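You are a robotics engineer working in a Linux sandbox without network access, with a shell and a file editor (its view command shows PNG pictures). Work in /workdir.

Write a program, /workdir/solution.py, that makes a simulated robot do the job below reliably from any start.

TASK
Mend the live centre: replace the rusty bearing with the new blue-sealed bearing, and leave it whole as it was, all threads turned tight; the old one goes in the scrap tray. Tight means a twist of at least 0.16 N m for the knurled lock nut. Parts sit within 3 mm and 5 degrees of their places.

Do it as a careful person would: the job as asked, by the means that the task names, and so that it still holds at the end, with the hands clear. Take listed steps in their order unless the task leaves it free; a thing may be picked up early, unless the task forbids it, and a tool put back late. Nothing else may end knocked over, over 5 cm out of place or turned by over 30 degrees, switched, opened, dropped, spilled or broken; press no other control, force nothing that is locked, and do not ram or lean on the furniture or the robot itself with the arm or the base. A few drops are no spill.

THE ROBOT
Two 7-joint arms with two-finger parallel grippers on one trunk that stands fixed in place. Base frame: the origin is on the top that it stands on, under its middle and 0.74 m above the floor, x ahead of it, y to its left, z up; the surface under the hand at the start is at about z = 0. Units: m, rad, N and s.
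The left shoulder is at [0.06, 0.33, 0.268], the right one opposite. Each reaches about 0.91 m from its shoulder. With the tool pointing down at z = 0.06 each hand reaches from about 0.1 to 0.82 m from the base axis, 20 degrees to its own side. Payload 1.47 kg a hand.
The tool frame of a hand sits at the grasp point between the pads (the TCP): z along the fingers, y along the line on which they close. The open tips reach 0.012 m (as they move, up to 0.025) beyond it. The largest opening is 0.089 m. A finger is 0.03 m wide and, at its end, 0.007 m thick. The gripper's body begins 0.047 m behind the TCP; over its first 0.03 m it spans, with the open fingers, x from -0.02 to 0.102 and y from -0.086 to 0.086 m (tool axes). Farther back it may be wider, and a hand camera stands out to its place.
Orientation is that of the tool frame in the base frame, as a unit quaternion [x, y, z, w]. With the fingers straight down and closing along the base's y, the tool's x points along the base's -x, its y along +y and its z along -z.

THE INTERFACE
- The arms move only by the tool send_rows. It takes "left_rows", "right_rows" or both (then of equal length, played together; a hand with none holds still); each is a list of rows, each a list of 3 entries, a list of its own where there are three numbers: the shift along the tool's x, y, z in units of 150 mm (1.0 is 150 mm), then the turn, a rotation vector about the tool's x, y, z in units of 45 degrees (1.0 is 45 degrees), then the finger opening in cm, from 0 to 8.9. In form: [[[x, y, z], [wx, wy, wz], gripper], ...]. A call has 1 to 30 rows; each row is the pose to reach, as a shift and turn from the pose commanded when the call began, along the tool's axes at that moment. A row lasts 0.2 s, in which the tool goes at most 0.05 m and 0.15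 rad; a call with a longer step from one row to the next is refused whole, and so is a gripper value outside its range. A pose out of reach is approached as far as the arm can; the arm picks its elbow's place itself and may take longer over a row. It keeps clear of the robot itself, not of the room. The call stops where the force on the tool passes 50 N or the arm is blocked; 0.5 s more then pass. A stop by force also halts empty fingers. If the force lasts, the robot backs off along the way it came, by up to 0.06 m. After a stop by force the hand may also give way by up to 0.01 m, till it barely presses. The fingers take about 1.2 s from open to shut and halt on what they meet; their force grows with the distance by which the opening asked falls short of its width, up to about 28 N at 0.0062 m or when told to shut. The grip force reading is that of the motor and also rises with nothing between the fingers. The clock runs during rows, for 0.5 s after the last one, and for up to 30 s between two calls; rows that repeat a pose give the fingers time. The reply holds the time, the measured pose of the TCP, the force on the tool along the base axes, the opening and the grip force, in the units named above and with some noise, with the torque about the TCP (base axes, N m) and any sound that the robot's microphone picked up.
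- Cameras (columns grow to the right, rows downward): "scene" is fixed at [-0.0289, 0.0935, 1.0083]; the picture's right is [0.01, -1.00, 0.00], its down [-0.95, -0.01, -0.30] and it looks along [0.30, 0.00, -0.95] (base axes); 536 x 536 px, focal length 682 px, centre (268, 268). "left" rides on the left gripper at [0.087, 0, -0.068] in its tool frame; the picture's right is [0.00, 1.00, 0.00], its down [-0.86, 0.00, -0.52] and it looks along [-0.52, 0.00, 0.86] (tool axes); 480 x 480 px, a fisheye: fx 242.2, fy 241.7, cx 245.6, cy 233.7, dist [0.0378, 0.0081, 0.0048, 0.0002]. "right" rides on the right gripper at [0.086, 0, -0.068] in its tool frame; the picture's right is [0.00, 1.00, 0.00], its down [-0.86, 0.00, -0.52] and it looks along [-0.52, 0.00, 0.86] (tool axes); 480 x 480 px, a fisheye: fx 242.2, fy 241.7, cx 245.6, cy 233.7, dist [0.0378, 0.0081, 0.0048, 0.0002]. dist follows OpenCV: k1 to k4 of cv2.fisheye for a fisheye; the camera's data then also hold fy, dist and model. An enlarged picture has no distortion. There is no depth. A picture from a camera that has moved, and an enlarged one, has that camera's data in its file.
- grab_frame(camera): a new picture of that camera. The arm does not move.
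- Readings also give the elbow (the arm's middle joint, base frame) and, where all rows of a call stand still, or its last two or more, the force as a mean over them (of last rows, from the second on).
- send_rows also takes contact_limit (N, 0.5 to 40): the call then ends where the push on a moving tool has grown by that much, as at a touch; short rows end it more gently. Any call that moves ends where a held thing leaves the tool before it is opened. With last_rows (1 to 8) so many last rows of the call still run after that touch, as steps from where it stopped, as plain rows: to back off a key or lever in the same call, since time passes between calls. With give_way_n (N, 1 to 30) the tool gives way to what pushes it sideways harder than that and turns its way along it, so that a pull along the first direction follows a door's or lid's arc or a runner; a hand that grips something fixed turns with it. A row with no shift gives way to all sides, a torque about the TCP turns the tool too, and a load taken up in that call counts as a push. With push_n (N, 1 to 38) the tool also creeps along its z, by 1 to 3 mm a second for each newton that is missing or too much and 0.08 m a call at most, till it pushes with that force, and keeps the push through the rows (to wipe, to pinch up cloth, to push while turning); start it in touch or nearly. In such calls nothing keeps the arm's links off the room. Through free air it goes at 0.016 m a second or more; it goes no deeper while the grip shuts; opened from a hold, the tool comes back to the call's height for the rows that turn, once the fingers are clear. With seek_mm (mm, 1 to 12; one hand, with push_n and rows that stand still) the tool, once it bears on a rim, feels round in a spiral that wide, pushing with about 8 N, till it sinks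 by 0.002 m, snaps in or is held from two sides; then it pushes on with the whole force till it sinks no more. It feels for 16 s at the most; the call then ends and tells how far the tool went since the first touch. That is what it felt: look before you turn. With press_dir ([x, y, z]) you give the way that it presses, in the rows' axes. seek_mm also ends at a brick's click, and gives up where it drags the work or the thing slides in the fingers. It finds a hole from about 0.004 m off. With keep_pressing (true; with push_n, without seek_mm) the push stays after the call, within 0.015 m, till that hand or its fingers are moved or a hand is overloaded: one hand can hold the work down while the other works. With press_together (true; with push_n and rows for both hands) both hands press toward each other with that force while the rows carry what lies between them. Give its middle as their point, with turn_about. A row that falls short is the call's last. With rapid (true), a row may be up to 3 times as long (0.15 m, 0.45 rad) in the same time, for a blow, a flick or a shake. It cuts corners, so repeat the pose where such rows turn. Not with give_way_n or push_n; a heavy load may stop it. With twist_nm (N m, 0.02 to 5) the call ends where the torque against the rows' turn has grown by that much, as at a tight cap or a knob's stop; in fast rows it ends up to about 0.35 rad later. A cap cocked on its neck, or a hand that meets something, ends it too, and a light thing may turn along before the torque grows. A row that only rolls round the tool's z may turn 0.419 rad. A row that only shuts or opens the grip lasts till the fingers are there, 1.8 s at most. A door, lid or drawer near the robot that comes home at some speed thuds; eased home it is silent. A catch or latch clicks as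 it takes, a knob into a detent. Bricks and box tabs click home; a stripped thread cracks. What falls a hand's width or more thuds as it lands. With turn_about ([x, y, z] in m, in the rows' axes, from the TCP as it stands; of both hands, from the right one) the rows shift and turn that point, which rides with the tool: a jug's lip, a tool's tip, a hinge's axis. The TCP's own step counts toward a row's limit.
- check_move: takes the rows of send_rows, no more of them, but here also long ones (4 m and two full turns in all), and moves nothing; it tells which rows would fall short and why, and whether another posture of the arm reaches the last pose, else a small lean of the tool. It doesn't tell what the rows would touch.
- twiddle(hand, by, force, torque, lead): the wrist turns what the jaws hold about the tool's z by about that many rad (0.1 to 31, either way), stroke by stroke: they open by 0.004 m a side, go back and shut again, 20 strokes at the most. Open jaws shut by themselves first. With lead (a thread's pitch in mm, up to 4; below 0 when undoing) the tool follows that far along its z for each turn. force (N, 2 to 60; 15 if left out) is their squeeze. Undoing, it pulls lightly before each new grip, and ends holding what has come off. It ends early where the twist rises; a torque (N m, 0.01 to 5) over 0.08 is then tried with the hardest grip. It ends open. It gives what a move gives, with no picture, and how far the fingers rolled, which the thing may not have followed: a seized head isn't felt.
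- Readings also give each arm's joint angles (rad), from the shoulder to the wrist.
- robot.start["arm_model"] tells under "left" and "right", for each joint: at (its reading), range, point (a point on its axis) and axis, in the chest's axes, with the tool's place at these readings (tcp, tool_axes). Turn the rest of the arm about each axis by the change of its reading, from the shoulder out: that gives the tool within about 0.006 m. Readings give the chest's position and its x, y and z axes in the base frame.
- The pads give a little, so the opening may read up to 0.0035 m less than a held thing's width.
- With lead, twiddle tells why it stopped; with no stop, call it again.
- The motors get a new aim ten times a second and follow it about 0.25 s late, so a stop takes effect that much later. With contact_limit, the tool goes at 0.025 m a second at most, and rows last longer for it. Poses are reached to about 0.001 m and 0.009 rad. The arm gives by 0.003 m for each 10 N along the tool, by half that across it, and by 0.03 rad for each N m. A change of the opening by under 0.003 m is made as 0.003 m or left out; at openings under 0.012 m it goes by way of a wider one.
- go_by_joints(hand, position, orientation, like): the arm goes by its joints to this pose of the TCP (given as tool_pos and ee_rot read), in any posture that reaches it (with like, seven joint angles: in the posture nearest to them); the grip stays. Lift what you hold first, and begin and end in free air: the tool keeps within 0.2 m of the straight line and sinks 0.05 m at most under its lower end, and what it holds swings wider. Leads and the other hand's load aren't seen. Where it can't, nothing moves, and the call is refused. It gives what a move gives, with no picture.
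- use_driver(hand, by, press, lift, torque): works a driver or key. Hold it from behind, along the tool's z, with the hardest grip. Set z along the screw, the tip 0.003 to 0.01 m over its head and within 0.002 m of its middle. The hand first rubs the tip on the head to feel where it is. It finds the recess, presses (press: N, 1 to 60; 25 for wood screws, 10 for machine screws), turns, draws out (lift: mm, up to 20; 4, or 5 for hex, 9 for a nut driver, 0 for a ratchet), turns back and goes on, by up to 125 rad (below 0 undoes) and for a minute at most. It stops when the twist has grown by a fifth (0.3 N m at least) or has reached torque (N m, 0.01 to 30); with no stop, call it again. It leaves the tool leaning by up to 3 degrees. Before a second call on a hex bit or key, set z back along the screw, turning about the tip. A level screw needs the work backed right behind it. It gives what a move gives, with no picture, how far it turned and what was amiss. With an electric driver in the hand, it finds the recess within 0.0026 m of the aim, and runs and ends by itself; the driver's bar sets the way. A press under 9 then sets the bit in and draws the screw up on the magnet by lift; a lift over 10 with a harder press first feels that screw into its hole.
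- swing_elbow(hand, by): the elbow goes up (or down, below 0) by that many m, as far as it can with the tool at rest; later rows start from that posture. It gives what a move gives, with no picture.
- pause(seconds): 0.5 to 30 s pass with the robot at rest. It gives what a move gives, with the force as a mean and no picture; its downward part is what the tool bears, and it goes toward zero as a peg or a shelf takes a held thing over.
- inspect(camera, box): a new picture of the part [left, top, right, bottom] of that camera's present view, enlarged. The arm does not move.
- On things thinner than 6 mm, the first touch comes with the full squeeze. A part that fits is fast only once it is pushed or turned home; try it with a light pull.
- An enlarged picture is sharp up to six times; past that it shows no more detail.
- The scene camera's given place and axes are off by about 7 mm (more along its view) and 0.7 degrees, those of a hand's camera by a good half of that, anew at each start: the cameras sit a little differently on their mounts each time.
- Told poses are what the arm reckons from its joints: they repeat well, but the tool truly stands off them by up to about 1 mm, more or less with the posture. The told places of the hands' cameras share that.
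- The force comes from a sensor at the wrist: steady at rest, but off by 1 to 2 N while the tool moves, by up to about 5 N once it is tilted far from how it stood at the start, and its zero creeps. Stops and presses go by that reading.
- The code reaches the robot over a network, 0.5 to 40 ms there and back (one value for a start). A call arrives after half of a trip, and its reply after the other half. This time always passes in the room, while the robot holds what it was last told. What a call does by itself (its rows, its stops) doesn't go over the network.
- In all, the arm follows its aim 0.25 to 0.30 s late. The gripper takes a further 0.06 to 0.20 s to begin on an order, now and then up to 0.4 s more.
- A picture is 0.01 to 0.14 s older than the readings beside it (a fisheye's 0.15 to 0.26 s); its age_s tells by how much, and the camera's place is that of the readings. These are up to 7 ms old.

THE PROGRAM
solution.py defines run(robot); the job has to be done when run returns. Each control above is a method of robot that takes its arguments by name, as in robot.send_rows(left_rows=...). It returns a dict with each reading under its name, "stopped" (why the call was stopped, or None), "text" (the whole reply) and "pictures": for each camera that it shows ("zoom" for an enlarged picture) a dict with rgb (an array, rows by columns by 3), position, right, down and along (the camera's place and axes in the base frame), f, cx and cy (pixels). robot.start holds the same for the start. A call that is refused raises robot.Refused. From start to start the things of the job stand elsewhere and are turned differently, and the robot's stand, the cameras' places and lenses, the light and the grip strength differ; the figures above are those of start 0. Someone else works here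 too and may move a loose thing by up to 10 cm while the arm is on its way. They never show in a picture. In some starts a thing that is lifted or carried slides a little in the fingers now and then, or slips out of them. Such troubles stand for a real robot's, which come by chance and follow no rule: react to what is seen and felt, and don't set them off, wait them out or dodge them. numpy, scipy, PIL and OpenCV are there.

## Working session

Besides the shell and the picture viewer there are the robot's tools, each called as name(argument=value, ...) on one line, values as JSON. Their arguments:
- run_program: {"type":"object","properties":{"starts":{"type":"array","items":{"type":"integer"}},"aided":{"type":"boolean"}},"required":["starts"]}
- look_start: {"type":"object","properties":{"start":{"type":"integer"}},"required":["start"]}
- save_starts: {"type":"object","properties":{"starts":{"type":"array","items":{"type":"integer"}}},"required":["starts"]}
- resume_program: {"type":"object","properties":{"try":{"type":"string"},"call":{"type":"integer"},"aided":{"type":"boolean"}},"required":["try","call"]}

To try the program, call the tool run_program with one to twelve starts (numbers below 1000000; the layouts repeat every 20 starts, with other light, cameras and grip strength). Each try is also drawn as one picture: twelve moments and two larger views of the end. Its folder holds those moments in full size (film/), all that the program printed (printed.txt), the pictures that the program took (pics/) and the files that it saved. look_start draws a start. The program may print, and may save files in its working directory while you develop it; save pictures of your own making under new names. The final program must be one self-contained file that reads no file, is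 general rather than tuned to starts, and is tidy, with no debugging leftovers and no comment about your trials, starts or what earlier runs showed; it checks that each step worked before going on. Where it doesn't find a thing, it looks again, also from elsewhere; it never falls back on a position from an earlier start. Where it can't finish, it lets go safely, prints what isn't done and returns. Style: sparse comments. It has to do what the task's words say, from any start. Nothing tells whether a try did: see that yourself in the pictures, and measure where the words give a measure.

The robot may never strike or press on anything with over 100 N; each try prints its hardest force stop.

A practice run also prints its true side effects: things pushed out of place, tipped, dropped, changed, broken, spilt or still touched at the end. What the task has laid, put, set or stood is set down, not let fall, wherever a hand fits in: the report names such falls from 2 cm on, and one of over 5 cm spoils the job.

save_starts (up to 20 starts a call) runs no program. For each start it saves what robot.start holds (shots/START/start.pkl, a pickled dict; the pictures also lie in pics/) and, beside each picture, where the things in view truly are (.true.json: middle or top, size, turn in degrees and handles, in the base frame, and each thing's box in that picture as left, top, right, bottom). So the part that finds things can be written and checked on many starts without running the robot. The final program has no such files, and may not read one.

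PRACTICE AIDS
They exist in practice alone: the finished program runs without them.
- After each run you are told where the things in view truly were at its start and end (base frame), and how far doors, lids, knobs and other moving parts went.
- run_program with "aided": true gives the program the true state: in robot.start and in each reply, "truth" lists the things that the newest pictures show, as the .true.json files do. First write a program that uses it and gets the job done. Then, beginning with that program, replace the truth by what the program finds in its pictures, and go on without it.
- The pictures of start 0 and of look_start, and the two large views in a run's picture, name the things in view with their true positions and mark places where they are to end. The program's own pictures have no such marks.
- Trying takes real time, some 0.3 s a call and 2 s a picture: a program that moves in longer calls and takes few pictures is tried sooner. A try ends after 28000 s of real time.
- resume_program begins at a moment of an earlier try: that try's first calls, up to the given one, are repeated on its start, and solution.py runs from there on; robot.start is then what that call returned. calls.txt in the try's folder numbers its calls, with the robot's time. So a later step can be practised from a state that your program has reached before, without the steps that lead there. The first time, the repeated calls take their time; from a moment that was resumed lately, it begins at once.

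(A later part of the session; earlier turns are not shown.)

```bash
cd /workdir; grep -n "" runs/033_start148/log.txt | sed -n '/>> scrap/,$p' | cut -c1-260 | head -120
```

```text
322:>> scrap rusty bearing t=454 #304
323:>> pull_off rusty bearing t=454 #304
324:      #305 455.6 send1 p=[0.1718, -0.1733, 0.1015] yaw=-22 tilt=49.9 F=[-0.3, -0.2, 0.2] Tz=0.050 w=0.0576  
325:      #306 456.6 go_b p=[0.1721, -0.1741, 0.1707] yaw=-22 tilt=49.8 F=[-0.4, -0.4, 0.3] Tz=0.060 w=0.0576  
326:      #307 458.8 go_b p=[0.2102, -0.0902, 0.1701] yaw=0 tilt=0.2 F=[-0.1, -0.3, -0.2] Tz=-0.010 w=0.0576  
327:      #308 459.7 go_b p=[0.21, -0.0895, 0.1371] yaw=0 tilt=0.3 F=[-0.1, -0.1, -0.4] Tz=0.000 w=0.0576  
328:   hover left [ 0.2102 -0.0896  0.1373] strain 0.00 q [ 1.306  0.044 -0.079  2.269 -0.002  0.831  1.232]
329:      #310 460.5 send1 p=[0.2098, -0.0892, 0.1153] yaw=0 tilt=0.1 F=[-0.2, -0.2, -0.2] Tz=-0.010 w=0.0576  
330:      #311 464.7 send18 p=[0.2105, -0.0899, 0.0613] yaw=0 tilt=0.1 F=[-0.4, -0.5, -0.1] Tz=0.000 w=0.0576 {'contact_limit': 5} 
331:      #312 466.6 send2 p=[0.2103, -0.0898, 0.0613] yaw=0 tilt=0.1 F=[-0.3, -0.5, 0.0] Tz=0.000 w=0.0420  
332:      #313 470.4 send16 p=[0.2104, -0.0896, 0.1378] yaw=0 tilt=0.1 F=[-0.2, -0.3, -1.0] Tz=0.000 w=0.0415  
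333:      REFUSED go_by_joints it found no way there; nothing moved
334:      #314 471.4 send2 p=[0.2132, -0.1335, 0.1397] yaw=-4 tilt=4.3 F=[0.1, -0.3, -1.1] Tz=0.000 w=0.0415  
335:      #315 472.4 send2 p=[0.214, -0.1764, 0.1406] yaw=-7 tilt=8.8 F=[-0.3, -0.5, -0.9] Tz=0.000 w=0.0415  
336:      #316 473.4 send2 p=[0.2125, -0.2179, 0.14] yaw=-11 tilt=13.2 F=[-0.2, -0.2, -0.8] Tz=0.000 w=0.0415  
337:      #317 474.5 send2 p=[0.2088, -0.258, 0.1397] yaw=-14 tilt=17.1 F=[-0.1, -0.3, -0.8] Tz=0.000 w=0.0415  
338:      #318 475.4 send2 p=[0.2058, -0.2839, 0.1382] yaw=-16 tilt=20.2 F=[-0.5, -0.5, -1.0] Tz=0.010 w=0.0415  
339:      #319 476.2 send2 p=[0.2057, -0.2839, 0.1391] yaw=-16 tilt=20.3 F=[-0.1, -0.6, -0.7] Tz=0.000 w=0.0415  
340:      REFUSED go_by_joints it found no way there; nothing moved
341:      #320 477.2 send5 p=[0.2056, -0.2854, 0.1388] yaw=-21 tilt=20.3 F=[-0.1, -0.3, -0.8] Tz=0.010 w=0.0415  
342:      REFUSED go_by_joints it found no way there; nothing moved
343:      #321 478.1 send2 p=[0.2056, -0.2854, 0.1389] yaw=-21 tilt=20.4 F=[-0.2, -0.2, -0.8] Tz=0.010 w=0.0415  
344:      REFUSED go_by_joints it found no way there; nothing moved
345:      #322 478.9 send1 p=[0.2056, -0.2854, 0.1389] yaw=-21 tilt=20.4 F=[-0.1, -0.3, -0.7] Tz=0.010 w=0.0415  
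346:      #323 479.7 send2 p=[0.2055, -0.2854, 0.1389] yaw=-21 tilt=20.4 F=[-0.2, -0.3, -0.9] Tz=0.000 w=0.0415  
347:      #324 480.5 send2 p=[0.2055, -0.2854, 0.1389] yaw=-21 tilt=20.4 F=[0.0, -0.3, -0.9] Tz=0.000 w=0.0415  
348:      REFUSED go_by_joints it found no way there; nothing moved
349:      #325 481.3 send1 p=[0.2056, -0.2854, 0.1389] yaw=-21 tilt=20.4 F=[-0.1, -0.3, -1.0] Tz=0.000 w=0.0415  
350:      #326 482.1 send2 p=[0.2056, -0.2854, 0.1389] yaw=-21 tilt=20.4 F=[-0.1, -0.2, -0.7] Tz=0.000 w=0.0415  
351:      REFUSED go_by_joints it found no way there; nothing moved
352:      #327 482.9 send3 p=[0.2056, -0.2854, 0.1389] yaw=-21 tilt=20.4 F=[-0.1, -0.4, -0.8] Tz=0.000 w=0.0415  
353:      REFUSED go_by_joints it found no way there; nothing moved
354:      #328 483.8 send1 p=[0.2055, -0.2854, 0.1389] yaw=-21 tilt=20.4 F=[-0.1, -0.3, -0.8] Tz=0.010 w=0.0415  
355:      #329 484.5 send2 p=[0.2055, -0.2854, 0.1389] yaw=-21 tilt=20.4 F=[-0.1, -0.2, -0.9] Tz=0.000 w=0.0415  
356:      REFUSED go_by_joints it found no way there; nothing moved
357:      #330 485.4 send5 p=[0.2056, -0.2854, 0.1389] yaw=-21 tilt=20.4 F=[-0.2, -0.5, -0.8] Tz=0.010 w=0.0415  
358:Trying again: the hand cannot get there.
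359:>> recover rusty bearing t=485 #330
360:>> scrap rusty bearing t=485 #330
361:      REFUSED go_by_joints it found no way there; nothing moved
362:      #331 486.2 send1 p=[0.2056, -0.2854, 0.1389] yaw=-21 tilt=20.4 F=[-0.1, -0.3, -0.9] Tz=0.000 w=0.0415  
363:      #332 487.0 send1 p=[0.2056, -0.2854, 0.1389] yaw=-21 tilt=20.4 F=[-0.2, -0.3, -0.8] Tz=0.010 w=0.0415  
364:      #333 487.7 send1 p=[0.2055, -0.2854, 0.1389] yaw=-21 tilt=20.4 F=[0.0, -0.4, -0.9] Tz=0.000 w=0.0415  
365:      REFUSED go_by_joints it found no way there; nothing moved
366:      #334 488.6 send5 p=[0.2055, -0.2854, 0.1389] yaw=-21 tilt=20.4 F=[-0.1, -0.3, -0.8] Tz=0.000 w=0.0415  
367:      REFUSED go_by_joints it found no way there; nothing moved
368:      #335 489.4 send2 p=[0.2056, -0.2854, 0.1389] yaw=-21 tilt=20.4 F=[-0.1, -0.3, -0.9] Tz=0.000 w=0.0415  
369:      REFUSED go_by_joints it found no way there; nothing moved
370:      #336 490.2 send1 p=[0.2056, -0.2854, 0.1389] yaw=-21 tilt=20.4 F=[-0.1, -0.2, -0.7] Tz=0.000 w=0.0415  
371:      #337 491.0 send2 p=[0.2056, -0.2854, 0.1389] yaw=-21 tilt=20.4 F=[-0.1, -0.2, -0.9] Tz=0.000 w=0.0415  
372:      #338 491.8 send2 p=[0.2055, -0.2854, 0.1389] yaw=-21 tilt=20.4 F=[-0.1, -0.3, -0.8] Tz=0.000 w=0.0415  
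373:      REFUSED go_by_joints it found no way there; nothing moved
374:      #339 492.6 send1 p=[0.2055, -0.2854, 0.1389] yaw=-21 tilt=20.4 F=[-0.1, -0.3, -0.7] Tz=0.000 w=0.0415  
375:      #340 493.4 send2 p=[0.2056, -0.2854, 0.1389] yaw=-21 tilt=20.4 F=[-0.1, -0.2, -0.8] Tz=0.000 w=0.0415  
376:      REFUSED go_by_joints it found no way there; nothing moved
377:      #341 494.2 send3 p=[0.2056, -0.2854, 0.1389] yaw=-21 tilt=20.4 F=[0.0, -0.3, -0.9] Tz=-0.010 w=0.0415  
378:      REFUSED go_by_joints it found no way there; nothing moved
379:      #342 495.1 send1 p=[0.2056, -0.2854, 0.1389] yaw=-21 tilt=20.4 F=[0.0, -0.3, -1.0] Tz=-0.010 w=0.0415  
380:      #343 495.8 send2 p=[0.2055, -0.2854, 0.1389] yaw=-21 tilt=20.4 F=[-0.2, -0.4, -0.9] Tz=0.010 w=0.0415  
381:      REFUSED go_by_joints it found no way there; nothing moved
382:      #344 496.7 send5 p=[0.2055, -0.2854, 0.1389] yaw=-21 tilt=20.4 F=[-0.1, -0.3, -0.8] Tz=0.000 w=0.0415  
383:Trying again: the hand cannot get there.
384:>> recover rusty bearing t=497 #344
385:>> scrap rusty bearing t=497 #344
386:      REFUSED go_by_joints it found no way there; nothing moved
387:      #345 497.5 send1 p=[0.2056, -0.2854, 0.1389] yaw=-21 tilt=20.4 F=[-0.1, -0.4, -0.9] Tz=0.000 w=0.0415  
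388:      #346 498.3 send1 p=[0.2056, -0.2854, 0.1389] yaw=-21 tilt=20.4 F=[-0.1, -0.3, -0.9] Tz=0.000 w=0.0415  
389:      #347 499.1 send1 p=[0.2056, -0.2854, 0.1389] yaw=-21 tilt=20.4 F=[-0.2, -0.3, -1.0] Tz=0.010 w=0.0415  
390:      REFUSED go_by_joints it found no way there; nothing moved
391:      #348 499.9 send5 p=[0.2055, -0.2854, 0.1389] yaw=-21 tilt=20.4 F=[0.0, -0.2, -1.0] Tz=-0.010 w=0.0415  
392:      REFUSED go_by_joints it found no way there; nothing moved
393:      #349 500.8 send2 p=[0.2055, -0.2854, 0.1389] yaw=-21 tilt=20.4 F=[-0.1, -0.3, -0.8] Tz=0.000 w=0.0415  
394:      REFUSED go_by_joints it found no way there; nothing moved
395:      #350 501.6 send1 p=[0.2056, -0.2854, 0.1389] yaw=-21 tilt=20.4 F=[-0.2, -0.3, -0.8] Tz=0.000 w=0.0415  
396:      #351 502.4 send2 p=[0.2056, -0.2854, 0.1389] yaw=-21 tilt=20.4 F=[-0.1, -0.4, -0.8] Tz=0.000 w=0.0415  
397:      #352 503.1 send2 p=[0.2056, -0.2854, 0.1389] yaw=-21 tilt=20.4 F=[-0.1, -0.3, -1.0] Tz=0.000 w=0.0415  
398:      REFUSED go_by_joints it found no way there; nothing moved
399:      #353 504.0 send1 p=[0.2055, -0.2854, 0.1389] yaw=-21 tilt=20.4 F=[-0.1, -0.4, -0.8] Tz=0.000 w=0.0415  
400:      #354 504.8 send2 p=[0.2056, -0.2854, 0.1389] yaw=-21 tilt=20.4 F=[-0.2, -0.4, -0.9] Tz=0.010 w=0.0415  
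401:      REFUSED go_by_joints it found no way there; nothing moved
402:      #355 505.6 send3 p=[0.2056, -0.2854, 0.1389] yaw=-21 tilt=20.4 F=[-0.1, -0.2, -0.8] Tz=-0.010 w=0.0415  
403:      REFUSED go_by_joints it found no way there; nothing moved
404:      #356 506.4 send1 p=[0.2056, -0.2854, 0.1389] yaw=-21 tilt=20.4 F=[-0.1, -0.4, -0.8] Tz=0.000 w=0.0415  
405:      #357 507.2 send2 p=[0.2056, -0.2854, 0.1389] yaw=-21 tilt=20.4 F=[0.0, -0.4, -0.9] Tz=0.000 w=0.0415  
406:      REFUSED go_by_joints it found no way there; nothing moved
407:      #358 508.0 send5 p=[0.2055, -0.2854, 0.1389] yaw=-21 tilt=20.4 F=[0.0, -0.4, -0.9] Tz=-0.010 w=0.0415  
408:Trying again: the hand cannot get there.
409:>> recover rusty bearing t=508 #358
410:>> scrap rusty bearing t=508 #358
411:The test lets the rusty bearing fall at 0 of 2 [ 0.196 -0.332  0.137]
412:      #359 509.4 send2 p=[0.2055, -0.2854, 0.1389] yaw=-21 tilt=20.4 F=[-0.1, -0.3, -0.1] Tz=0.000 w=0.0449  
413:      SOUND heard: thud
414:      #360 511.4 send3 p=[0.2055, -0.2854, 0.1388] yaw=-21 tilt=20.3 F=[-0.1, -0.2, -0.2] Tz=0.000 w=0.0000  
415:Trying again: the rusty bearing has slipped out.
416:>> recover rusty bearing t=511 #360
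417:      #361 512.9 send1 p=[0.2056, -0.2854, 0.1387] yaw=-21 tilt=20.3 F=[0.0, -0.3, -0.2] Tz=-0.010 w=0.0581  
418:      #362 513.7 send1 p=[0.2056, -0.2854, 0.1387] yaw=-21 tilt=20.3 F=[0.0, -0.3, -0.2] Tz=0.000 w=0.0581  
419:      #363 515.1 send1 p=[0.2055, -0.2854, 0.1387] yaw=-21 tilt=20.3 F=[0.0, -0.3, 0.0] Tz=0.000 w=0.0240  
420:      #364 516.3 go_b p=[0.2107, -0.0896, 0.1503] yaw=-22 tilt=0.6 F=[0.0, -0.4, -0.1] Tz=-0.010 w=0.0240  
421:   hover left [ 0.2102 -0.0896  0.1495] strain 0.00 q [ 1.112  0.016  0.113  2.262 -0.003  0.853  0.836]
422:      #366 522.5 send28 p=[0.2101, -0.0899, 0.0673] yaw=-22 tilt=0.1 F=[-0.2, -0.3, -0.2] Tz=-0.010 w=0.0240 {'contact_limit': 5} 
423:      #367 524.3 send6 p=[0.2104, -0.0898, 0.1498] yaw=-22 tilt=0.1 F=[0.0, -0.2, -0.4] Tz=-0.020 w=0.0240  
424:   felt rusty bearing False -5.7 mm over its seat
425:>> hunt rusty bearing t=524 #367
426:      #368 526.7 go_b p=[0.2554, -0.1983, 0.3003] yaw=60 tilt=0.3 F=[-0.1, -0.4, -0.5] Tz=-0.010 w=0.0240  
427:   search rusty bearing 1 views 0.55 0.5s [('0.81', ([ 0.2515, -0.2274,  0.006 ]), ([0., 0., 1.])), ('0.65', ([ 0.1675, -0.3434,  0.0256]), ([-0.91,  0.  ,  0.41])), ('0.44', ([ 0.2175, -0.3194,  0.0216]), ([-0.  , -0.91,  0.41])), ('0.31', ([ 0.1915, -0.3
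428:   search rusty bearing 1 views 0.18 0.0s [('0.88', ([ 0.2535, -0.2294,  0.006 ]), ([0., 0., 1.])), ('0.22', ([ 0.2047, -0.3214,  0.0216]), ([-0.  , -0.91,  0.41]))]
429:      #371 528.6 go_b p=[0.2902, -0.1656, 0.2198] yaw=60 tilt=0.2 F=[-0.1, -0.6, -0.4] Tz=0.000 w=0.0240  
430:      #374 530.0 go_b p=[0.29, -0.1658, 0.2495] yaw=60 tilt=0.1 F=[-0.1, -0.2, -0.3] Tz=-0.020 w=0.0240  
431:      #375 533.0 go_b p=[0.2901, -0.2927, 0.2496] yaw=-60 tilt=0.2 F=[0.0, -0.3, -0.4] Tz=0.000 w=0.0240  
432:      #376 533.9 go_b p=[0.2901, -0.2926, 0.2205] yaw=-60 tilt=0.2 F=[0.0, -0.1, -0.1] Tz=-0.010 w=0.0240  
433:      #379 535.2 go_b p=[0.2898, -0.2929, 0.2495] yaw=-60 tilt=0.2 F=[0.0, -0.2, -0.6] Tz=0.000 w=0.0240  
434:      #380 539.5 go_b p=[0.2165, -0.1664, 0.25] yaw=120 tilt=0.2 F=[-0.2, -0.4, -0.3] Tz=-0.010 w=0.0240  
435:      #381 540.3 go_b p=[0.2173, -0.1665, 0.22] yaw=120 tilt=0.3 F=[-0.2, -0.4, -0.4] Tz=-0.010 w=0.0240  
436:   search rusty bearing 3 views 0.021840329667841555 0.3s [('0.91', ([ 0.2497, -0.2287,  0.006 ]), ([0., 0., 1.]))]
437:      #384 542.3 go_b p=[0.217, -0.1665, 0.3305] yaw=120 tilt=0.2 F=[-0.4, -0.3, -0.4] Tz=-0.010 w=0.0240  
438:      #385 543.8 go_b p=[0.1185, -0.1494, 0.3305] yaw=148 tilt=0.2 F=[0.0, -0.4, -0.3] Tz=-0.020 w=0.0240  
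439:      #388 549.2 go_b p=[0.384, -0.1551, 0.3301] yaw=29 tilt=0.1 F=[-0.1, -0.3, -0.5] Tz=0.000 w=0.0240  
440:      #391 551.7 go_b p=[0.2531, -0.0761, 0.3302] yaw=89 tilt=0.1 F=[0.1, -0.3, -0.1] Tz=-0.010 w=0.0240  
441:   search rusty bearing 6 views 0.021840329667841555 0.5s [('0.92', ([ 0.2508, -0.2286,  0.006 ]), ([0., 0., 1.]))]
```

```bash
cd /workdir; for r in 031_start128 033_start148 033_start132 024_start88 020_start28 020_start52; do echo == $r; grep -m1 "hover" runs/$r/log.txt | cut -c1-200; grep -m1 calibrated runs/$r/log.txt | cut -c1-30;  sed -n '/>> scrap/,$p' runs/$r/log.txt | grep -v "score\|share" | sed -n '8,22p' | cut -c1-170; done; ls runs/033_start148/state*
```

```text
== 031_start128
   hover left [0.4602 0.3301 0.48  ] strain 0.00 q [ 0.016 -0.138 -0.016  1.452  0.     1.826  0.782]
   calibrated right None [ 0.0
      #362 613.8 send2 p=[0.2099, -0.0896, 0.0611] yaw=180 tilt=0.2 F=[0.0, -0.4, 0.2] Tz=0.010 w=0.0420  
      #363 617.6 send16 p=[0.21, -0.0894, 0.1374] yaw=180 tilt=0.2 F=[0.1, -0.3, -1.0] Tz=0.000 w=0.0420  
      #364 618.9 go_b p=[0.21, -0.0898, 0.2505] yaw=180 tilt=0.2 F=[0.3, -0.2, -0.6] Tz=0.000 w=0.0420  
The test lets the rusty bearing fall at 6 of 13 [ 0.233 -0.284  0.25 ]
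      #365 621.7 send8 p=[0.2329, -0.2831, 0.2502] yaw=-132 tilt=7.0 F=[0.1, -0.2, 0.0] Tz=0.000 w=0.0451  
      SOUND heard: thud
      #366 623.5 send3 p=[0.233, -0.2831, 0.2502] yaw=-132 tilt=7.0 F=[0.1, -0.3, 0.0] Tz=0.000 w=0.0000  
Trying again: the rusty bearing has slipped out.
>> recover rusty bearing t=624 #366
      #367 625.1 send1 p=[0.233, -0.2831, 0.2501] yaw=-132 tilt=7.0 F=[0.1, -0.2, 0.0] Tz=0.000 w=0.0583  
      #368 626.5 send1 p=[0.233, -0.2831, 0.2501] yaw=-132 tilt=7.0 F=[0.1, -0.2, 0.0] Tz=0.000 w=0.0245  
      #369 628.5 go_b p=[0.2098, -0.0895, 0.2503] yaw=180 tilt=0.0 F=[0.3, -0.4, 0.0] Tz=0.000 w=0.0245  
      #370 629.6 go_b p=[0.2097, -0.0897, 0.1494] yaw=180 tilt=0.2 F=[0.2, -0.1, 0.2] Tz=0.010 w=0.0245  
   hover right [ 0.2098 -0.09    0.1495] strain 0.00 q [ 1.021 -0.56  -0.007  2.787 -0.003  0.915 -2.124]
      #372 635.9 send28 p=[0.2099, -0.0894, 0.067] yaw=180 tilt=0.0 F=[0.4, -0.1, 0.0] Tz=0.010 w=0.0245 {'contact_limit': 5} 
== 033_start148
   hover right [-0.0022 -0.7253  0.48  ] strain 0.00 q [-1.627 -0.143 -0.087  1.461 -0.01   1.819  0.639]
   calibrated left None [-0.00
      #310 460.5 send1 p=[0.2098, -0.0892, 0.1153] yaw=0 tilt=0.1 F=[-0.2, -0.2, -0.2] Tz=-0.010 w=0.0576  
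      #311 464.7 send18 p=[0.2105, -0.0899, 0.0613] yaw=0 tilt=0.1 F=[-0.4, -0.5, -0.1] Tz=0.000 w=0.0576 {'contact_limit': 5} 
      #312 466.6 send2 p=[0.2103, -0.0898, 0.0613] yaw=0 tilt=0.1 F=[-0.3, -0.5, 0.0] Tz=0.000 w=0.0420  
      #313 470.4 send16 p=[0.2104, -0.0896, 0.1378] yaw=0 tilt=0.1 F=[-0.2, -0.3, -1.0] Tz=0.000 w=0.0415  
      REFUSED go_by_joints it found no way there; nothing moved
      #314 471.4 send2 p=[0.2132, -0.1335, 0.1397] yaw=-4 tilt=4.3 F=[0.1, -0.3, -1.1] Tz=0.000 w=0.0415  
      #315 472.4 send2 p=[0.214, -0.1764, 0.1406] yaw=-7 tilt=8.8 F=[-0.3, -0.5, -0.9] Tz=0.000 w=0.0415  
      #316 473.4 send2 p=[0.2125, -0.2179, 0.14] yaw=-11 tilt=13.2 F=[-0.2, -0.2, -0.8] Tz=0.000 w=0.0415  
      #317 474.5 send2 p=[0.2088, -0.258, 0.1397] yaw=-14 tilt=17.1 F=[-0.1, -0.3, -0.8] Tz=0.000 w=0.0415  
      #318 475.4 send2 p=[0.2058, -0.2839, 0.1382] yaw=-16 tilt=20.2 F=[-0.5, -0.5, -1.0] Tz=0.010 w=0.0415  
      #319 476.2 send2 p=[0.2057, -0.2839, 0.1391] yaw=-16 tilt=20.3 F=[-0.1, -0.6, -0.7] Tz=0.000 w=0.0415  
      REFUSED go_by_joints it found no way there; nothing moved
      #320 477.2 send5 p=[0.2056, -0.2854, 0.1388] yaw=-21 tilt=20.3 F=[-0.1, -0.3, -0.8] Tz=0.010 w=0.0415  
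      REFUSED go_by_joints it found no way there; nothing moved
      #321 478.1 send2 p=[0.2056, -0.2854, 0.1389] yaw=-21 tilt=20.4 F=[-0.2, -0.2, -0.8] Tz=0.010 w=0.0415  
== 033_start132
   hover left [0.4602 0.3301 0.48  ] strain 0.00 q [ 0.017 -0.138 -0.016  1.456 -0.002  1.822  0.785]
   calibrated right None [-0.0
      #188 304.8 send2 p=[0.2094, -0.0891, 0.0611] yaw=-180 tilt=0.1 F=[0.1, 0.0, 0.1] Tz=-0.010 w=0.0419  
      #189 308.5 send16 p=[0.2095, -0.0891, 0.1369] yaw=-180 tilt=0.0 F=[-0.2, -0.1, -0.6] Tz=0.010 w=0.0419  
      #190 311.3 go_b p=[0.2519, -0.4041, 0.1408] yaw=1 tilt=17.1 F=[0.1, -0.4, -0.9] Tz=-0.050 w=0.0419  
   hover right [ 0.2524 -0.4042  0.1414] strain 0.08 q [-0.37  -0.572 -0.002  2.787  0.002  1.225 -0.37 ]
   PEEK  rusty bearing true-expected (tool axes, mm) [ 0.2 -0.1 -0.7] tilt 17 z [0.109, 0.137] @311
   confirm scrap tray True est [ 0.2085 -0.3899  0.    ] true [0.21, -0.39, 0.014] tilt 0 z [0.0, 0.028] @311 err [-1.5  0.1  0. ]
      #195 312.8 go_b p=[0.2464, -0.4048, 0.1409] yaw=1 tilt=17.1 F=[0.1, -0.5, -0.8] Tz=-0.040 w=0.0419  
   hover right [ 0.2461 -0.4052  0.1414] strain 0.38 q [-0.374 -0.597 -0.009  2.801 -0.003  1.234 -0.377]
   PEEK  rusty bearing true-expected (tool axes, mm) [-0.3  0.2 -0.5] tilt 17 z [0.109, 0.137] @313
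      #198 314.2 send3 p=[0.2225, -0.3954, 0.0586] yaw=1 tilt=17.0 F=[0.0, -0.4, -0.8] Tz=-0.030 w=0.0419  
      #199 317.0 send11 p=[0.2156, -0.3924, 0.034] yaw=1 tilt=17.1 F=[-0.7, 0.2, 1.5] Tz=-0.030 w=0.0419 {'contact_limit': 4} stopped in row 11 (right hand): the force on
      #200 318.4 send2 p=[0.2156, -0.3924, 0.034] yaw=1 tilt=17.1 F=[0.0, -0.2, -0.1] Tz=-0.040 w=0.0560  
      #201 320.3 send7 p=[0.2435, -0.4038, 0.1325] yaw=1 tilt=17.0 F=[-0.2, -0.3, -0.3] Tz=-0.030 w=0.0560  
   confirm scrap tray True est [ 0.2085 -0.3904  0.    ] true [0.21, -0.39, 0.014] tilt 0 z [0.0, 0.028] @320 err [-1.5 -0.4  0. ]
>> fit_on blue bearing t=320 #203
== 024_start88
   hover left [0.39 0.33 0.48] strain 0.00 q [ 0.031 -0.36  -0.021  1.66  -0.005  1.843 -2.347]
   calibrated right None [-0.0
== 020_start28
== 020_start52
runs/033_start148/state_135.pkl
runs/033_start148/state_146.pkl
runs/033_start148/state_182.pkl
runs/033_start148/state_193.pkl
runs/033_start148/state_200.pkl
runs/033_start148/state_206.pkl
runs/033_start148/state_213.pkl
runs/033_start148/state_220.pkl
runs/033_start148/state_250.pkl
runs/033_start148/state_285.pkl
runs/033_start148/state_29.pkl
runs/033_start148/state_292.pkl
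runs/033_start148/state_304.pkl
runs/033_start148/state_313.pkl
runs/033_start148/state_330.pkl
runs/033_start148/state_344.pkl
runs/033_start148/state_35.pkl
runs/033_start148/state_358.pkl
runs/033_start148/state_393.pkl
runs/033_start148/state_404.pkl
runs/033_start148/state_419.pkl
runs/033_start148/state_42.pkl
runs/033_start148/state_430.pkl
runs/033_start148/state_439.pkl
runs/033_start148/state_448.pkl
runs/033_start148/state_457.pkl
runs/033_start148/state_466.pkl
runs/033_start148/state_475.pkl
runs/033_start148/state_95.pklgrep: runs/020_start28/log.txt: No such file or directory
grep: runs/020_start28/log.txt: No such file or directory
sed: can't read runs/020_start28/log.txt: No such file or directory
grep: runs/020_start52/log.txt: No such file or directory
grep: runs/020_start52/log.txt: No such file or directory
sed: can't read runs/020_start52/log.txt: No such file or directory
```

View /workdir/runs/033_start148/film.png

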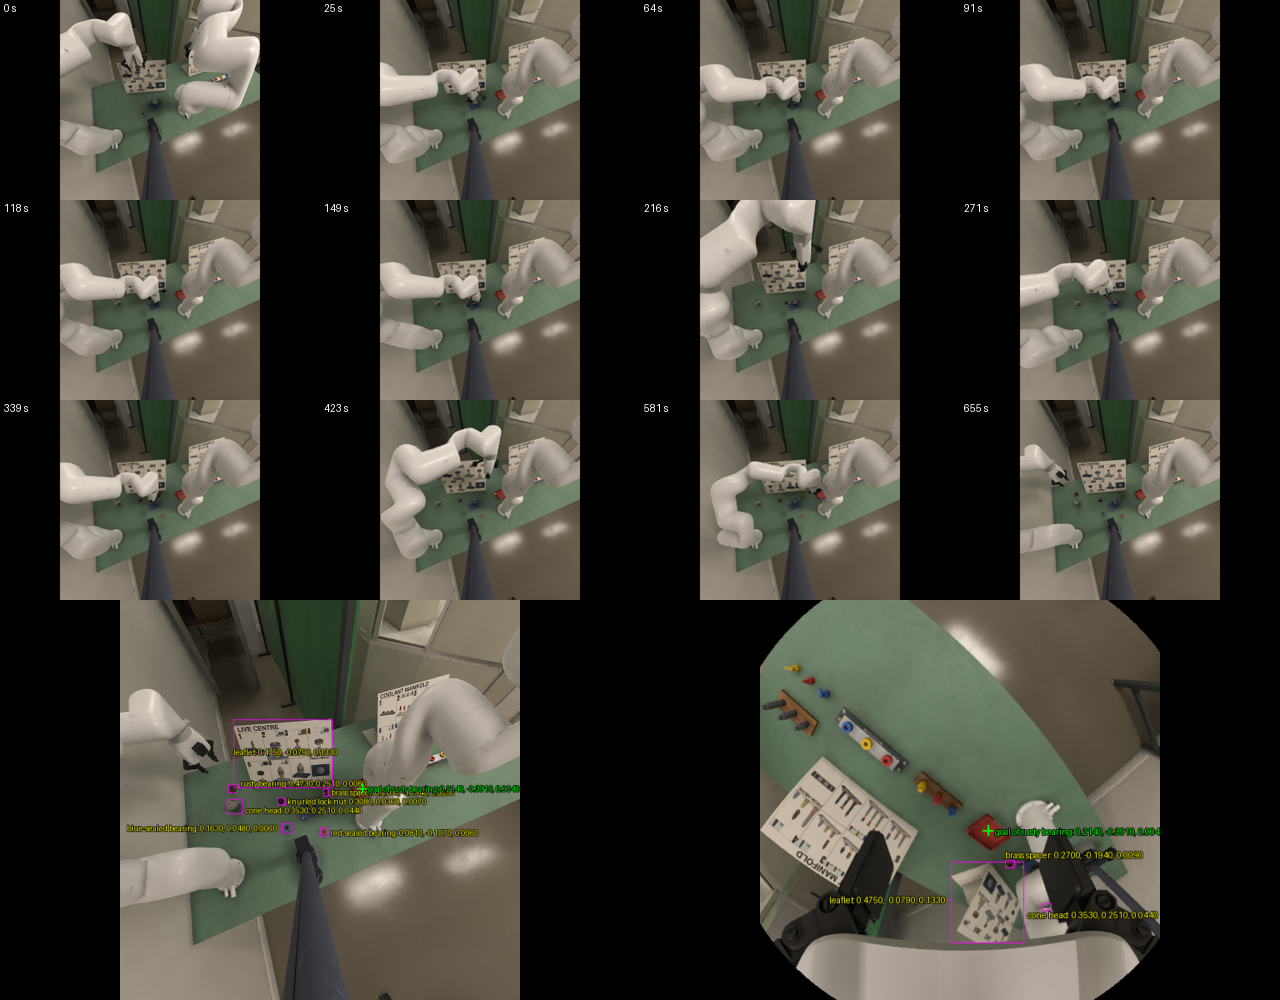

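```bash
cd /workdir; head -32 runs/033_start148/log.txt | cut -c1-200; echo; grep -n "" runs/033_start132/log.txt | sed -n '/cone head has slipped/,$p' | grep -v "search\|score\|share" | cut -c1-230 | sed -n '28,100p'
```

```text
   spot plate True 
   spot scrap tray True est [ 0.2075 -0.39    0.    ] true [0.21, -0.39, 0.014] tilt 0 z [0.0, 0.028] @0 err [-2.5 -0.   0. ]
   spot blue bearing True est [0.16   0.0475 0.    ] true [0.163, 0.048, 0.006] tilt 0 z [0.0, 0.012] @0 err [-3.  -0.5  0. ]
      #1 3.8 go_b p=[-0.0022, -0.7248, 0.4796] yaw=-135 tilt=0.3 F=[0.0, 0.0, 0.3] Tz=0.010 w=0.0888  
   hover right [-0.0022 -0.7253  0.48  ] strain 0.00 q [-1.627 -0.143 -0.087  1.461 -0.01   1.819  0.639]
      #3 7.5 go_b p=[0.3039, -0.2182, 0.3396] yaw=-50 tilt=0.2 F=[0.0, 0.1, 0.0] Tz=0.000 w=0.0888  
      #6 9.7 go_b p=[0.3573, -0.1021, 0.3393] yaw=0 tilt=0.2 F=[-0.1, 0.1, 0.3] Tz=0.000 w=0.0888  
      #9 11.8 go_b p=[0.3029, 0.0131, 0.3394] yaw=50 tilt=0.3 F=[-0.2, 0.0, 0.0] Tz=0.000 w=0.0888  
   spot plate True 
   spot scrap tray True est [ 0.2097 -0.3905  0.    ] true [0.21, -0.39, 0.014] tilt 0 z [0.0, 0.028] @8 err [-0.3 -0.5  0. ]
   spot blue bearing True est [0.1596 0.0483 0.    ] true [0.163, 0.048, 0.006] tilt 0 z [0.0, 0.012] @12 err [-3.4  0.3  0. ]
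      #12 14.3 go_b p=[0.2083, -0.0898, 0.1999] yaw=72 tilt=0.1 F=[-0.3, -0.2, 0.1] Tz=0.000 w=0.0888  
      #13 15.2 go_b p=[0.2086, -0.0901, 0.17] yaw=72 tilt=0.1 F=[0.0, 0.1, 0.0] Tz=0.010 w=0.0888  
      #16 17.8 go_b p=[0.2084, -0.0903, 0.17] yaw=-0 tilt=0.3 F=[0.1, -0.1, 0.0] Tz=-0.010 w=0.0888  
      #19 19.3 go_b p=[0.2086, -0.0902, 0.2504] yaw=-0 tilt=0.2 F=[-0.2, 0.1, 0.0] Tz=-0.010 w=0.0888  
      #20 21.5 go_b p=[0.2087, -0.0897, 0.2499] yaw=-72 tilt=0.1 F=[-0.1, 0.0, 0.1] Tz=-0.010 w=0.0888  
      #21 22.5 go_b p=[0.2086, -0.0895, 0.17] yaw=-72 tilt=0.2 F=[0.0, -0.1, 0.2] Tz=-0.010 w=0.0888  
      #24 25.2 go_b p=[0.2086, -0.0901, 0.1697] yaw=-144 tilt=0.1 F=[0.1, 0.0, 0.0] Tz=0.000 w=0.0888  
      #27 27.8 go_b p=[0.209, -0.0899, 0.1695] yaw=144 tilt=0.2 F=[0.0, -0.1, 0.0] Tz=0.000 w=0.0888  
   share 0.76
   mount 0.7600901692708333 [-0.0009 -0.0007  0.0029 -0.0032  0.0006  0.0072] [ 0.209  -0.0897  0.    ]
   spot scrap tray True est [ 0.2078 -0.3909  0.    ] true [0.21, -0.39, 0.014] tilt 0 z [0.0, 0.028] @28 err [-2.2 -0.9  0. ]
   spot blue bearing True est [0.1615 0.0491 0.    ] true [0.163, 0.048, 0.006] tilt 0 z [0.0, 0.012] @28 err [-1.5  1.1  0. ]
   calibrated left None [-0.0009 -0.0007  0.0029 -0.0032  0.0006  0.0072] est [ 0.209  -0.0897  0.032 ] true [0.21, -0.09, 0.076] tilt 0 z [0.032, 0.121] @28 err [-1.   0.3  0.5] walls [(([0., 1., 0.]
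>> put_by cone head t=28 #29
>> pull_off cone head t=28 #29
      #30 30.7 send1 p=[0.2089, -0.0899, 0.1695] yaw=144 tilt=0.2 F=[0.0, 0.0, 0.0] Tz=0.000 w=0.0679  
      #31 31.7 go_b p=[0.2095, -0.0894, 0.1614] yaw=135 tilt=0.1 F=[-0.1, -0.1, 0.1] Tz=0.000 w=0.0679  
   hover left [ 0.209  -0.0897  0.162 ] strain 0.00 q [ 1.058  0.002  0.171  2.241  0.002  0.899 -2.7  ]
      #33 37.7 send27 p=[0.2087, -0.0897, 0.0818] yaw=135 tilt=0.1 F=[0.1, 0.0, 0.3] Tz=0.000 w=0.0679 {'contact_limit': 5} 
      #34 39.8 send2 p=[0.2091, -0.0896, 0.0819] yaw=135 tilt=0.1 F=[0.3, -0.2, 0.2] Tz=-0.010 w=0.0521  
      #35 43.8 send17 p=[0.2094, -0.0897, 0.1624] yaw=135 tilt=0.1 F=[0.2, -0.1, -5.8] Tz=-0.020 w=0.0521  

643:      #618 920.8 go_b p=[0.3489, -0.1959, 0.2199] yaw=120 tilt=0.1 F=[0.4, 0.5, 0.0] Tz=0.000 w=0.0245  
644:      #621 923.2 go_b p=[0.3278, -0.234, 0.2201] yaw=180 tilt=0.2 F=[0.4, 0.6, 0.2] Tz=-0.010 w=0.0245  
646:      #624 926.4 go_b p=[0.253, -0.1866, 0.3304] yaw=149 tilt=0.2 F=[0.4, 0.5, 0.1] Tz=-0.010 w=0.0245  
647:      #627 928.7 go_b p=[0.3617, -0.127, 0.3303] yaw=89 tilt=0.3 F=[0.4, 0.5, 0.5] Tz=-0.010 w=0.0245  
648:      #630 930.7 go_b p=[0.4672, -0.1916, 0.3306] yaw=28 tilt=0.2 F=[0.3, 0.6, 0.0] Tz=-0.010 w=0.0245  
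649:      #633 932.7 go_b p=[0.4639, -0.3152, 0.3302] yaw=-31 tilt=0.2 F=[0.4, 0.5, -0.1] Tz=0.000 w=0.0245  
650:      #636 934.8 go_b p=[0.3553, -0.3739, 0.3303] yaw=-91 tilt=0.1 F=[0.3, 0.5, 0.1] Tz=0.000 w=0.0245  
651:      #639 937.4 go_b p=[0.2502, -0.3096, 0.3301] yaw=-151 tilt=0.2 F=[0.5, 0.6, 0.0] Tz=0.000 w=0.0245  
653:   examine cone head False [ 0.3713 -0.2335  0.026 ]  
654:      #642 947.7 go_b p=[0.3747, -0.061, 0.3301] yaw=120 tilt=0.2 F=[0.5, 0.3, -0.3] Tz=0.000 w=0.0245  
655:      #643 948.8 go_b p=[0.3752, -0.0611, 0.2205] yaw=120 tilt=0.2 F=[0.4, 0.5, 0.1] Tz=0.000 w=0.0245  
656:      #646 951.1 go_b p=[0.353, -0.0991, 0.22] yaw=-180 tilt=0.2 F=[0.5, 0.5, 0.0] Tz=-0.010 w=0.0245  
658:      #649 953.9 go_b p=[0.353, -0.099, 0.2505] yaw=180 tilt=0.2 F=[0.6, 0.3, -0.1] Tz=0.000 w=0.0245  
659:      #650 955.4 go_b p=[0.2936, -0.1662, 0.3298] yaw=-151 tilt=0.3 F=[0.4, 0.5, -0.1] Tz=-0.010 w=0.0245  
660:      #653 958.0 go_b p=[0.2966, -0.0425, 0.3303] yaw=149 tilt=0.0 F=[0.7, 0.2, 0.3] Tz=-0.020 w=0.0245  
661:      #656 960.2 go_b p=[0.4056, 0.0172, 0.3309] yaw=89 tilt=0.3 F=[0.4, 0.6, -0.3] Tz=0.000 w=0.0245  
662:      #659 962.3 go_b p=[0.5106, -0.0481, 0.3298] yaw=28 tilt=0.3 F=[0.5, 0.4, 0.0] Tz=0.000 w=0.0245  
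663:      #662 965.1 go_b p=[0.5075, -0.1709, 0.33] yaw=-31 tilt=0.2 F=[0.4, 0.5, 0.0] Tz=0.000 w=0.0245  
664:      #665 967.4 go_b p=[0.3998, -0.23, 0.33] yaw=-91 tilt=0.2 F=[0.6, 0.5, 0.0] Tz=-0.010 w=0.0245  
666:   examine cone head False [ 0.3969 -0.0987  0.026 ]  
667:      #668 975.7 go_b p=[0.1819, 0.1905, 0.2198] yaw=-60 tilt=0.0 F=[0.4, 0.4, -0.1] Tz=-0.010 w=0.0245  
668:      #671 978.8 go_b p=[0.2023, 0.2288, 0.2198] yaw=-0 tilt=0.2 F=[0.4, 0.5, -0.1] Tz=-0.010 w=0.0245  
670:      #674 981.7 go_b p=[0.2604, 0.1618, 0.3306] yaw=-31 tilt=0.2 F=[0.3, 0.6, 0.1] Tz=-0.010 w=0.0245  
671:      #677 984.2 go_b p=[0.1506, 0.1028, 0.3296] yaw=-91 tilt=0.1 F=[0.4, 0.4, 0.1] Tz=0.000 w=0.0245  
673:   examine cone head True [0.1593 0.2285 0.027 ] est [0.1272 0.254  0.0491] true [0.159, 0.225, 0.027] tilt 120 z [-0.025, 0.08] @984 err [-4.5  1.7 -0. ] [ 0.6139 -0.6139 -0.4962]
674:The hunt ends: cone head at [0.154 0.227 0.027] tilt 120 true ([0.159, 0.225, 0.027], 120)
675:>> fit_on cone head t=984 #679
676:>> pick_up cone head t=984 #679
677:      #680 988.6 send1 p=[0.1509, 0.103, 0.3294] yaw=-91 tilt=0.1 F=[0.4, 0.3, 0.1] Tz=0.000 w=0.0704  
678:      #681 991.6 go_b p=[0.2063, 0.1751, 0.1279] yaw=-45 tilt=40.2 F=[-0.6, 0.3, 0.2] Tz=-0.060 w=0.0704  
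679:   hover right [0.2064 0.1748 0.1279] strain 0.00 q [ 1.1    0.25  -0.019  2.152  1.026  0.813  1.107]
680:      #683 998.1 send30 p=[0.1659, 0.2144, 0.0604] yaw=-45 tilt=40.0 F=[-0.2, 0.4, 0.1] Tz=-0.030 w=0.0704 {'contact_limit': 5} 
681:      #684 1000.3 send8 p=[0.1553, 0.2256, 0.042] yaw=-45 tilt=40.0 F=[-0.4, 0.1, 0.0] Tz=-0.060 w=0.0704 {'contact_limit': 5} 
682:      #685 1001.8 send2 p=[0.1555, 0.2258, 0.0423] yaw=-45 tilt=40.1 F=[-0.4, 0.3, 0.2] Tz=-0.050 w=0.0517  
683:      #686 1004.1 send8 p=[0.2066, 0.1738, 0.1275] yaw=-45 tilt=40.1 F=[-0.2, 0.5, -6.0] Tz=-0.030 w=0.0517  
684:>> put_by cone head t=1004 #686
685:>> park cone head t=1004 #686
686:      REFUSED go_by_joints it found no way there; nothing moved
687:      #687 1006.5 send4 p=[0.218, 0.147, 0.1151] yaw=-12 tilt=46.0 F=[-0.6, 0.3, -5.7] Tz=-0.060 w=0.0517  
688:      #688 1007.9 send4 p=[0.2299, 0.1227, 0.1063] yaw=14 tilt=52.0 F=[-0.9, 0.6, -5.7] Tz=-0.080 w=0.0517  
689:      #689 1009.2 send4 p=[0.2448, 0.1001, 0.1002] yaw=27 tilt=57.4 F=[-1.4, 0.6, -4.8] Tz=-0.130 w=0.0517  
690:      #690 1010.5 send4 p=[0.2625, 0.0766, 0.0946] yaw=34 tilt=62.1 F=[-1.2, 0.9, -5.3] Tz=-0.150 w=0.0517  
691:      #691 1011.9 send4 p=[0.283, 0.0515, 0.091] yaw=44 tilt=65.9 F=[-1.8, 1.1, -4.9] Tz=-0.240 w=0.0517  
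692:      #692 1013.2 send4 p=[0.3054, 0.0221, 0.085] yaw=90 tilt=68.4 F=[-1.7, 1.2, -5.1] Tz=-0.250 w=0.0517  
693:   hover right [0.3051 0.0222 0.0855] strain 0.02 q [ 0.667  0.155 -0.08   2.697  2.037  1.059 -2.855]
694:   PEEK  cone head true-expected (tool axes, mm) [ 2.4  0.6 -3. ] tilt 11 z [0.042, 0.142] @1013
695:      #695 1014.8 send3 p=[0.3051, 0.103, 0.0534] yaw=90 tilt=68.7 F=[-1.9, 1.2, -4.9] Tz=-0.300 w=0.0517  
696:      #696 1017.3 send10 p=[0.3045, 0.1306, 0.0427] yaw=90 tilt=68.7 F=[-2.0, 1.2, -4.9] Tz=-0.300 w=0.0517 {'contact_limit': 4} 
697:Trying again: the cone head was not felt to land.
698:>> recover cone head t=1017 #696
699:      #697 1019.4 send8 p=[0.3045, 0.0194, 0.0857] yaw=90 tilt=68.8 F=[-1.8, 1.3, -5.0] Tz=-0.250 w=0.0517  
700:>> fit_on cone head t=1019 #697
701:>> put_by cone head t=1019 #697
702:>> park cone head t=1019 #697
703:      #698 1021.6 go_b p=[0.2219, 0.0486, 0.0862] yaw=113 tilt=68.7 F=[-1.5, 0.8, -5.1] Tz=-0.180 w=0.0517  
704:   hover right [0.2224 0.0482 0.0855] strain 0.00 q [ 0.675  0.188  0.017  2.648  1.74   1.126 -2.822]
705:   PEEK  cone head true-expected (tool axes, mm) [ 0.9  0.8 -3.4] tilt 10 z [0.042, 0.142] @1022
706:      #701 1023.0 send3 p=[0.1912, 0.1232, 0.0539] yaw=113 tilt=68.8 F=[-1.6, 1.0, -4.9] Tz=-0.190 w=0.0517  
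707:      #702 1025.8 send11 p=[0.1803, 0.1492, 0.0426] yaw=113 tilt=68.8 F=[-1.5, 0.8, -5.3] Tz=-0.190 w=0.0517 {'contact_limit': 4} 
708:Trying again: the cone head was not felt to land.
709:>> recover cone head t=1026 #702
710:      #703 1028.1 send8 p=[0.2224, 0.0463, 0.0863] yaw=113 tilt=68.8 F=[-1.5, 0.8, -5.4] Tz=-0.190 w=0.0517  
711:>> fit_on cone head t=1028 #703
712:>> put_by cone head t=1028 #703
713:>> park cone head t=1028 #703
714:      #704 1030.3 go_b p=[0.1981, 0.057, 0.0858] yaw=135 tilt=68.6 F=[-0.9, 0.4, -5.8] Tz=-0.100 w=0.0517  
715:   hover right [0.198  0.0571 0.0855] strain 0.00 q [ 0.661  0.323  0.042  2.433  1.339  1.246 -2.733]
716:   PEEK  cone head true-expected (tool axes, mm) [ 1.4  0.7 -3.5] tilt 11 z [0.042, 0.142] @1030
717:      #707 1032.6 send3 p=[0.143, 0.1149, 0.0576] yaw=135 tilt=68.4 F=[1.7, -2.5, 7.8] Tz=-0.080 w=0.0491  
718:      #708 1033.5 send10 p=[0.142, 0.1155, 0.0575] yaw=135 tilt=68.4 F=[-2.9, -0.1, 1.1] Tz=-0.150 w=0.0491 {'contact_limit': 4} stopped in row 2 (right hand): the force on the tool changed
719:Trying again: the cone head was not felt to land.
720:>> recover cone head t=1034 #708
721:      #709 1035.4 send7 p=[0.2115, 0.0465, 0.096] yaw=135 tilt=68.6 F=[-1.0, 0.3, -5.9] Tz=-0.130 w=0.0491  
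```

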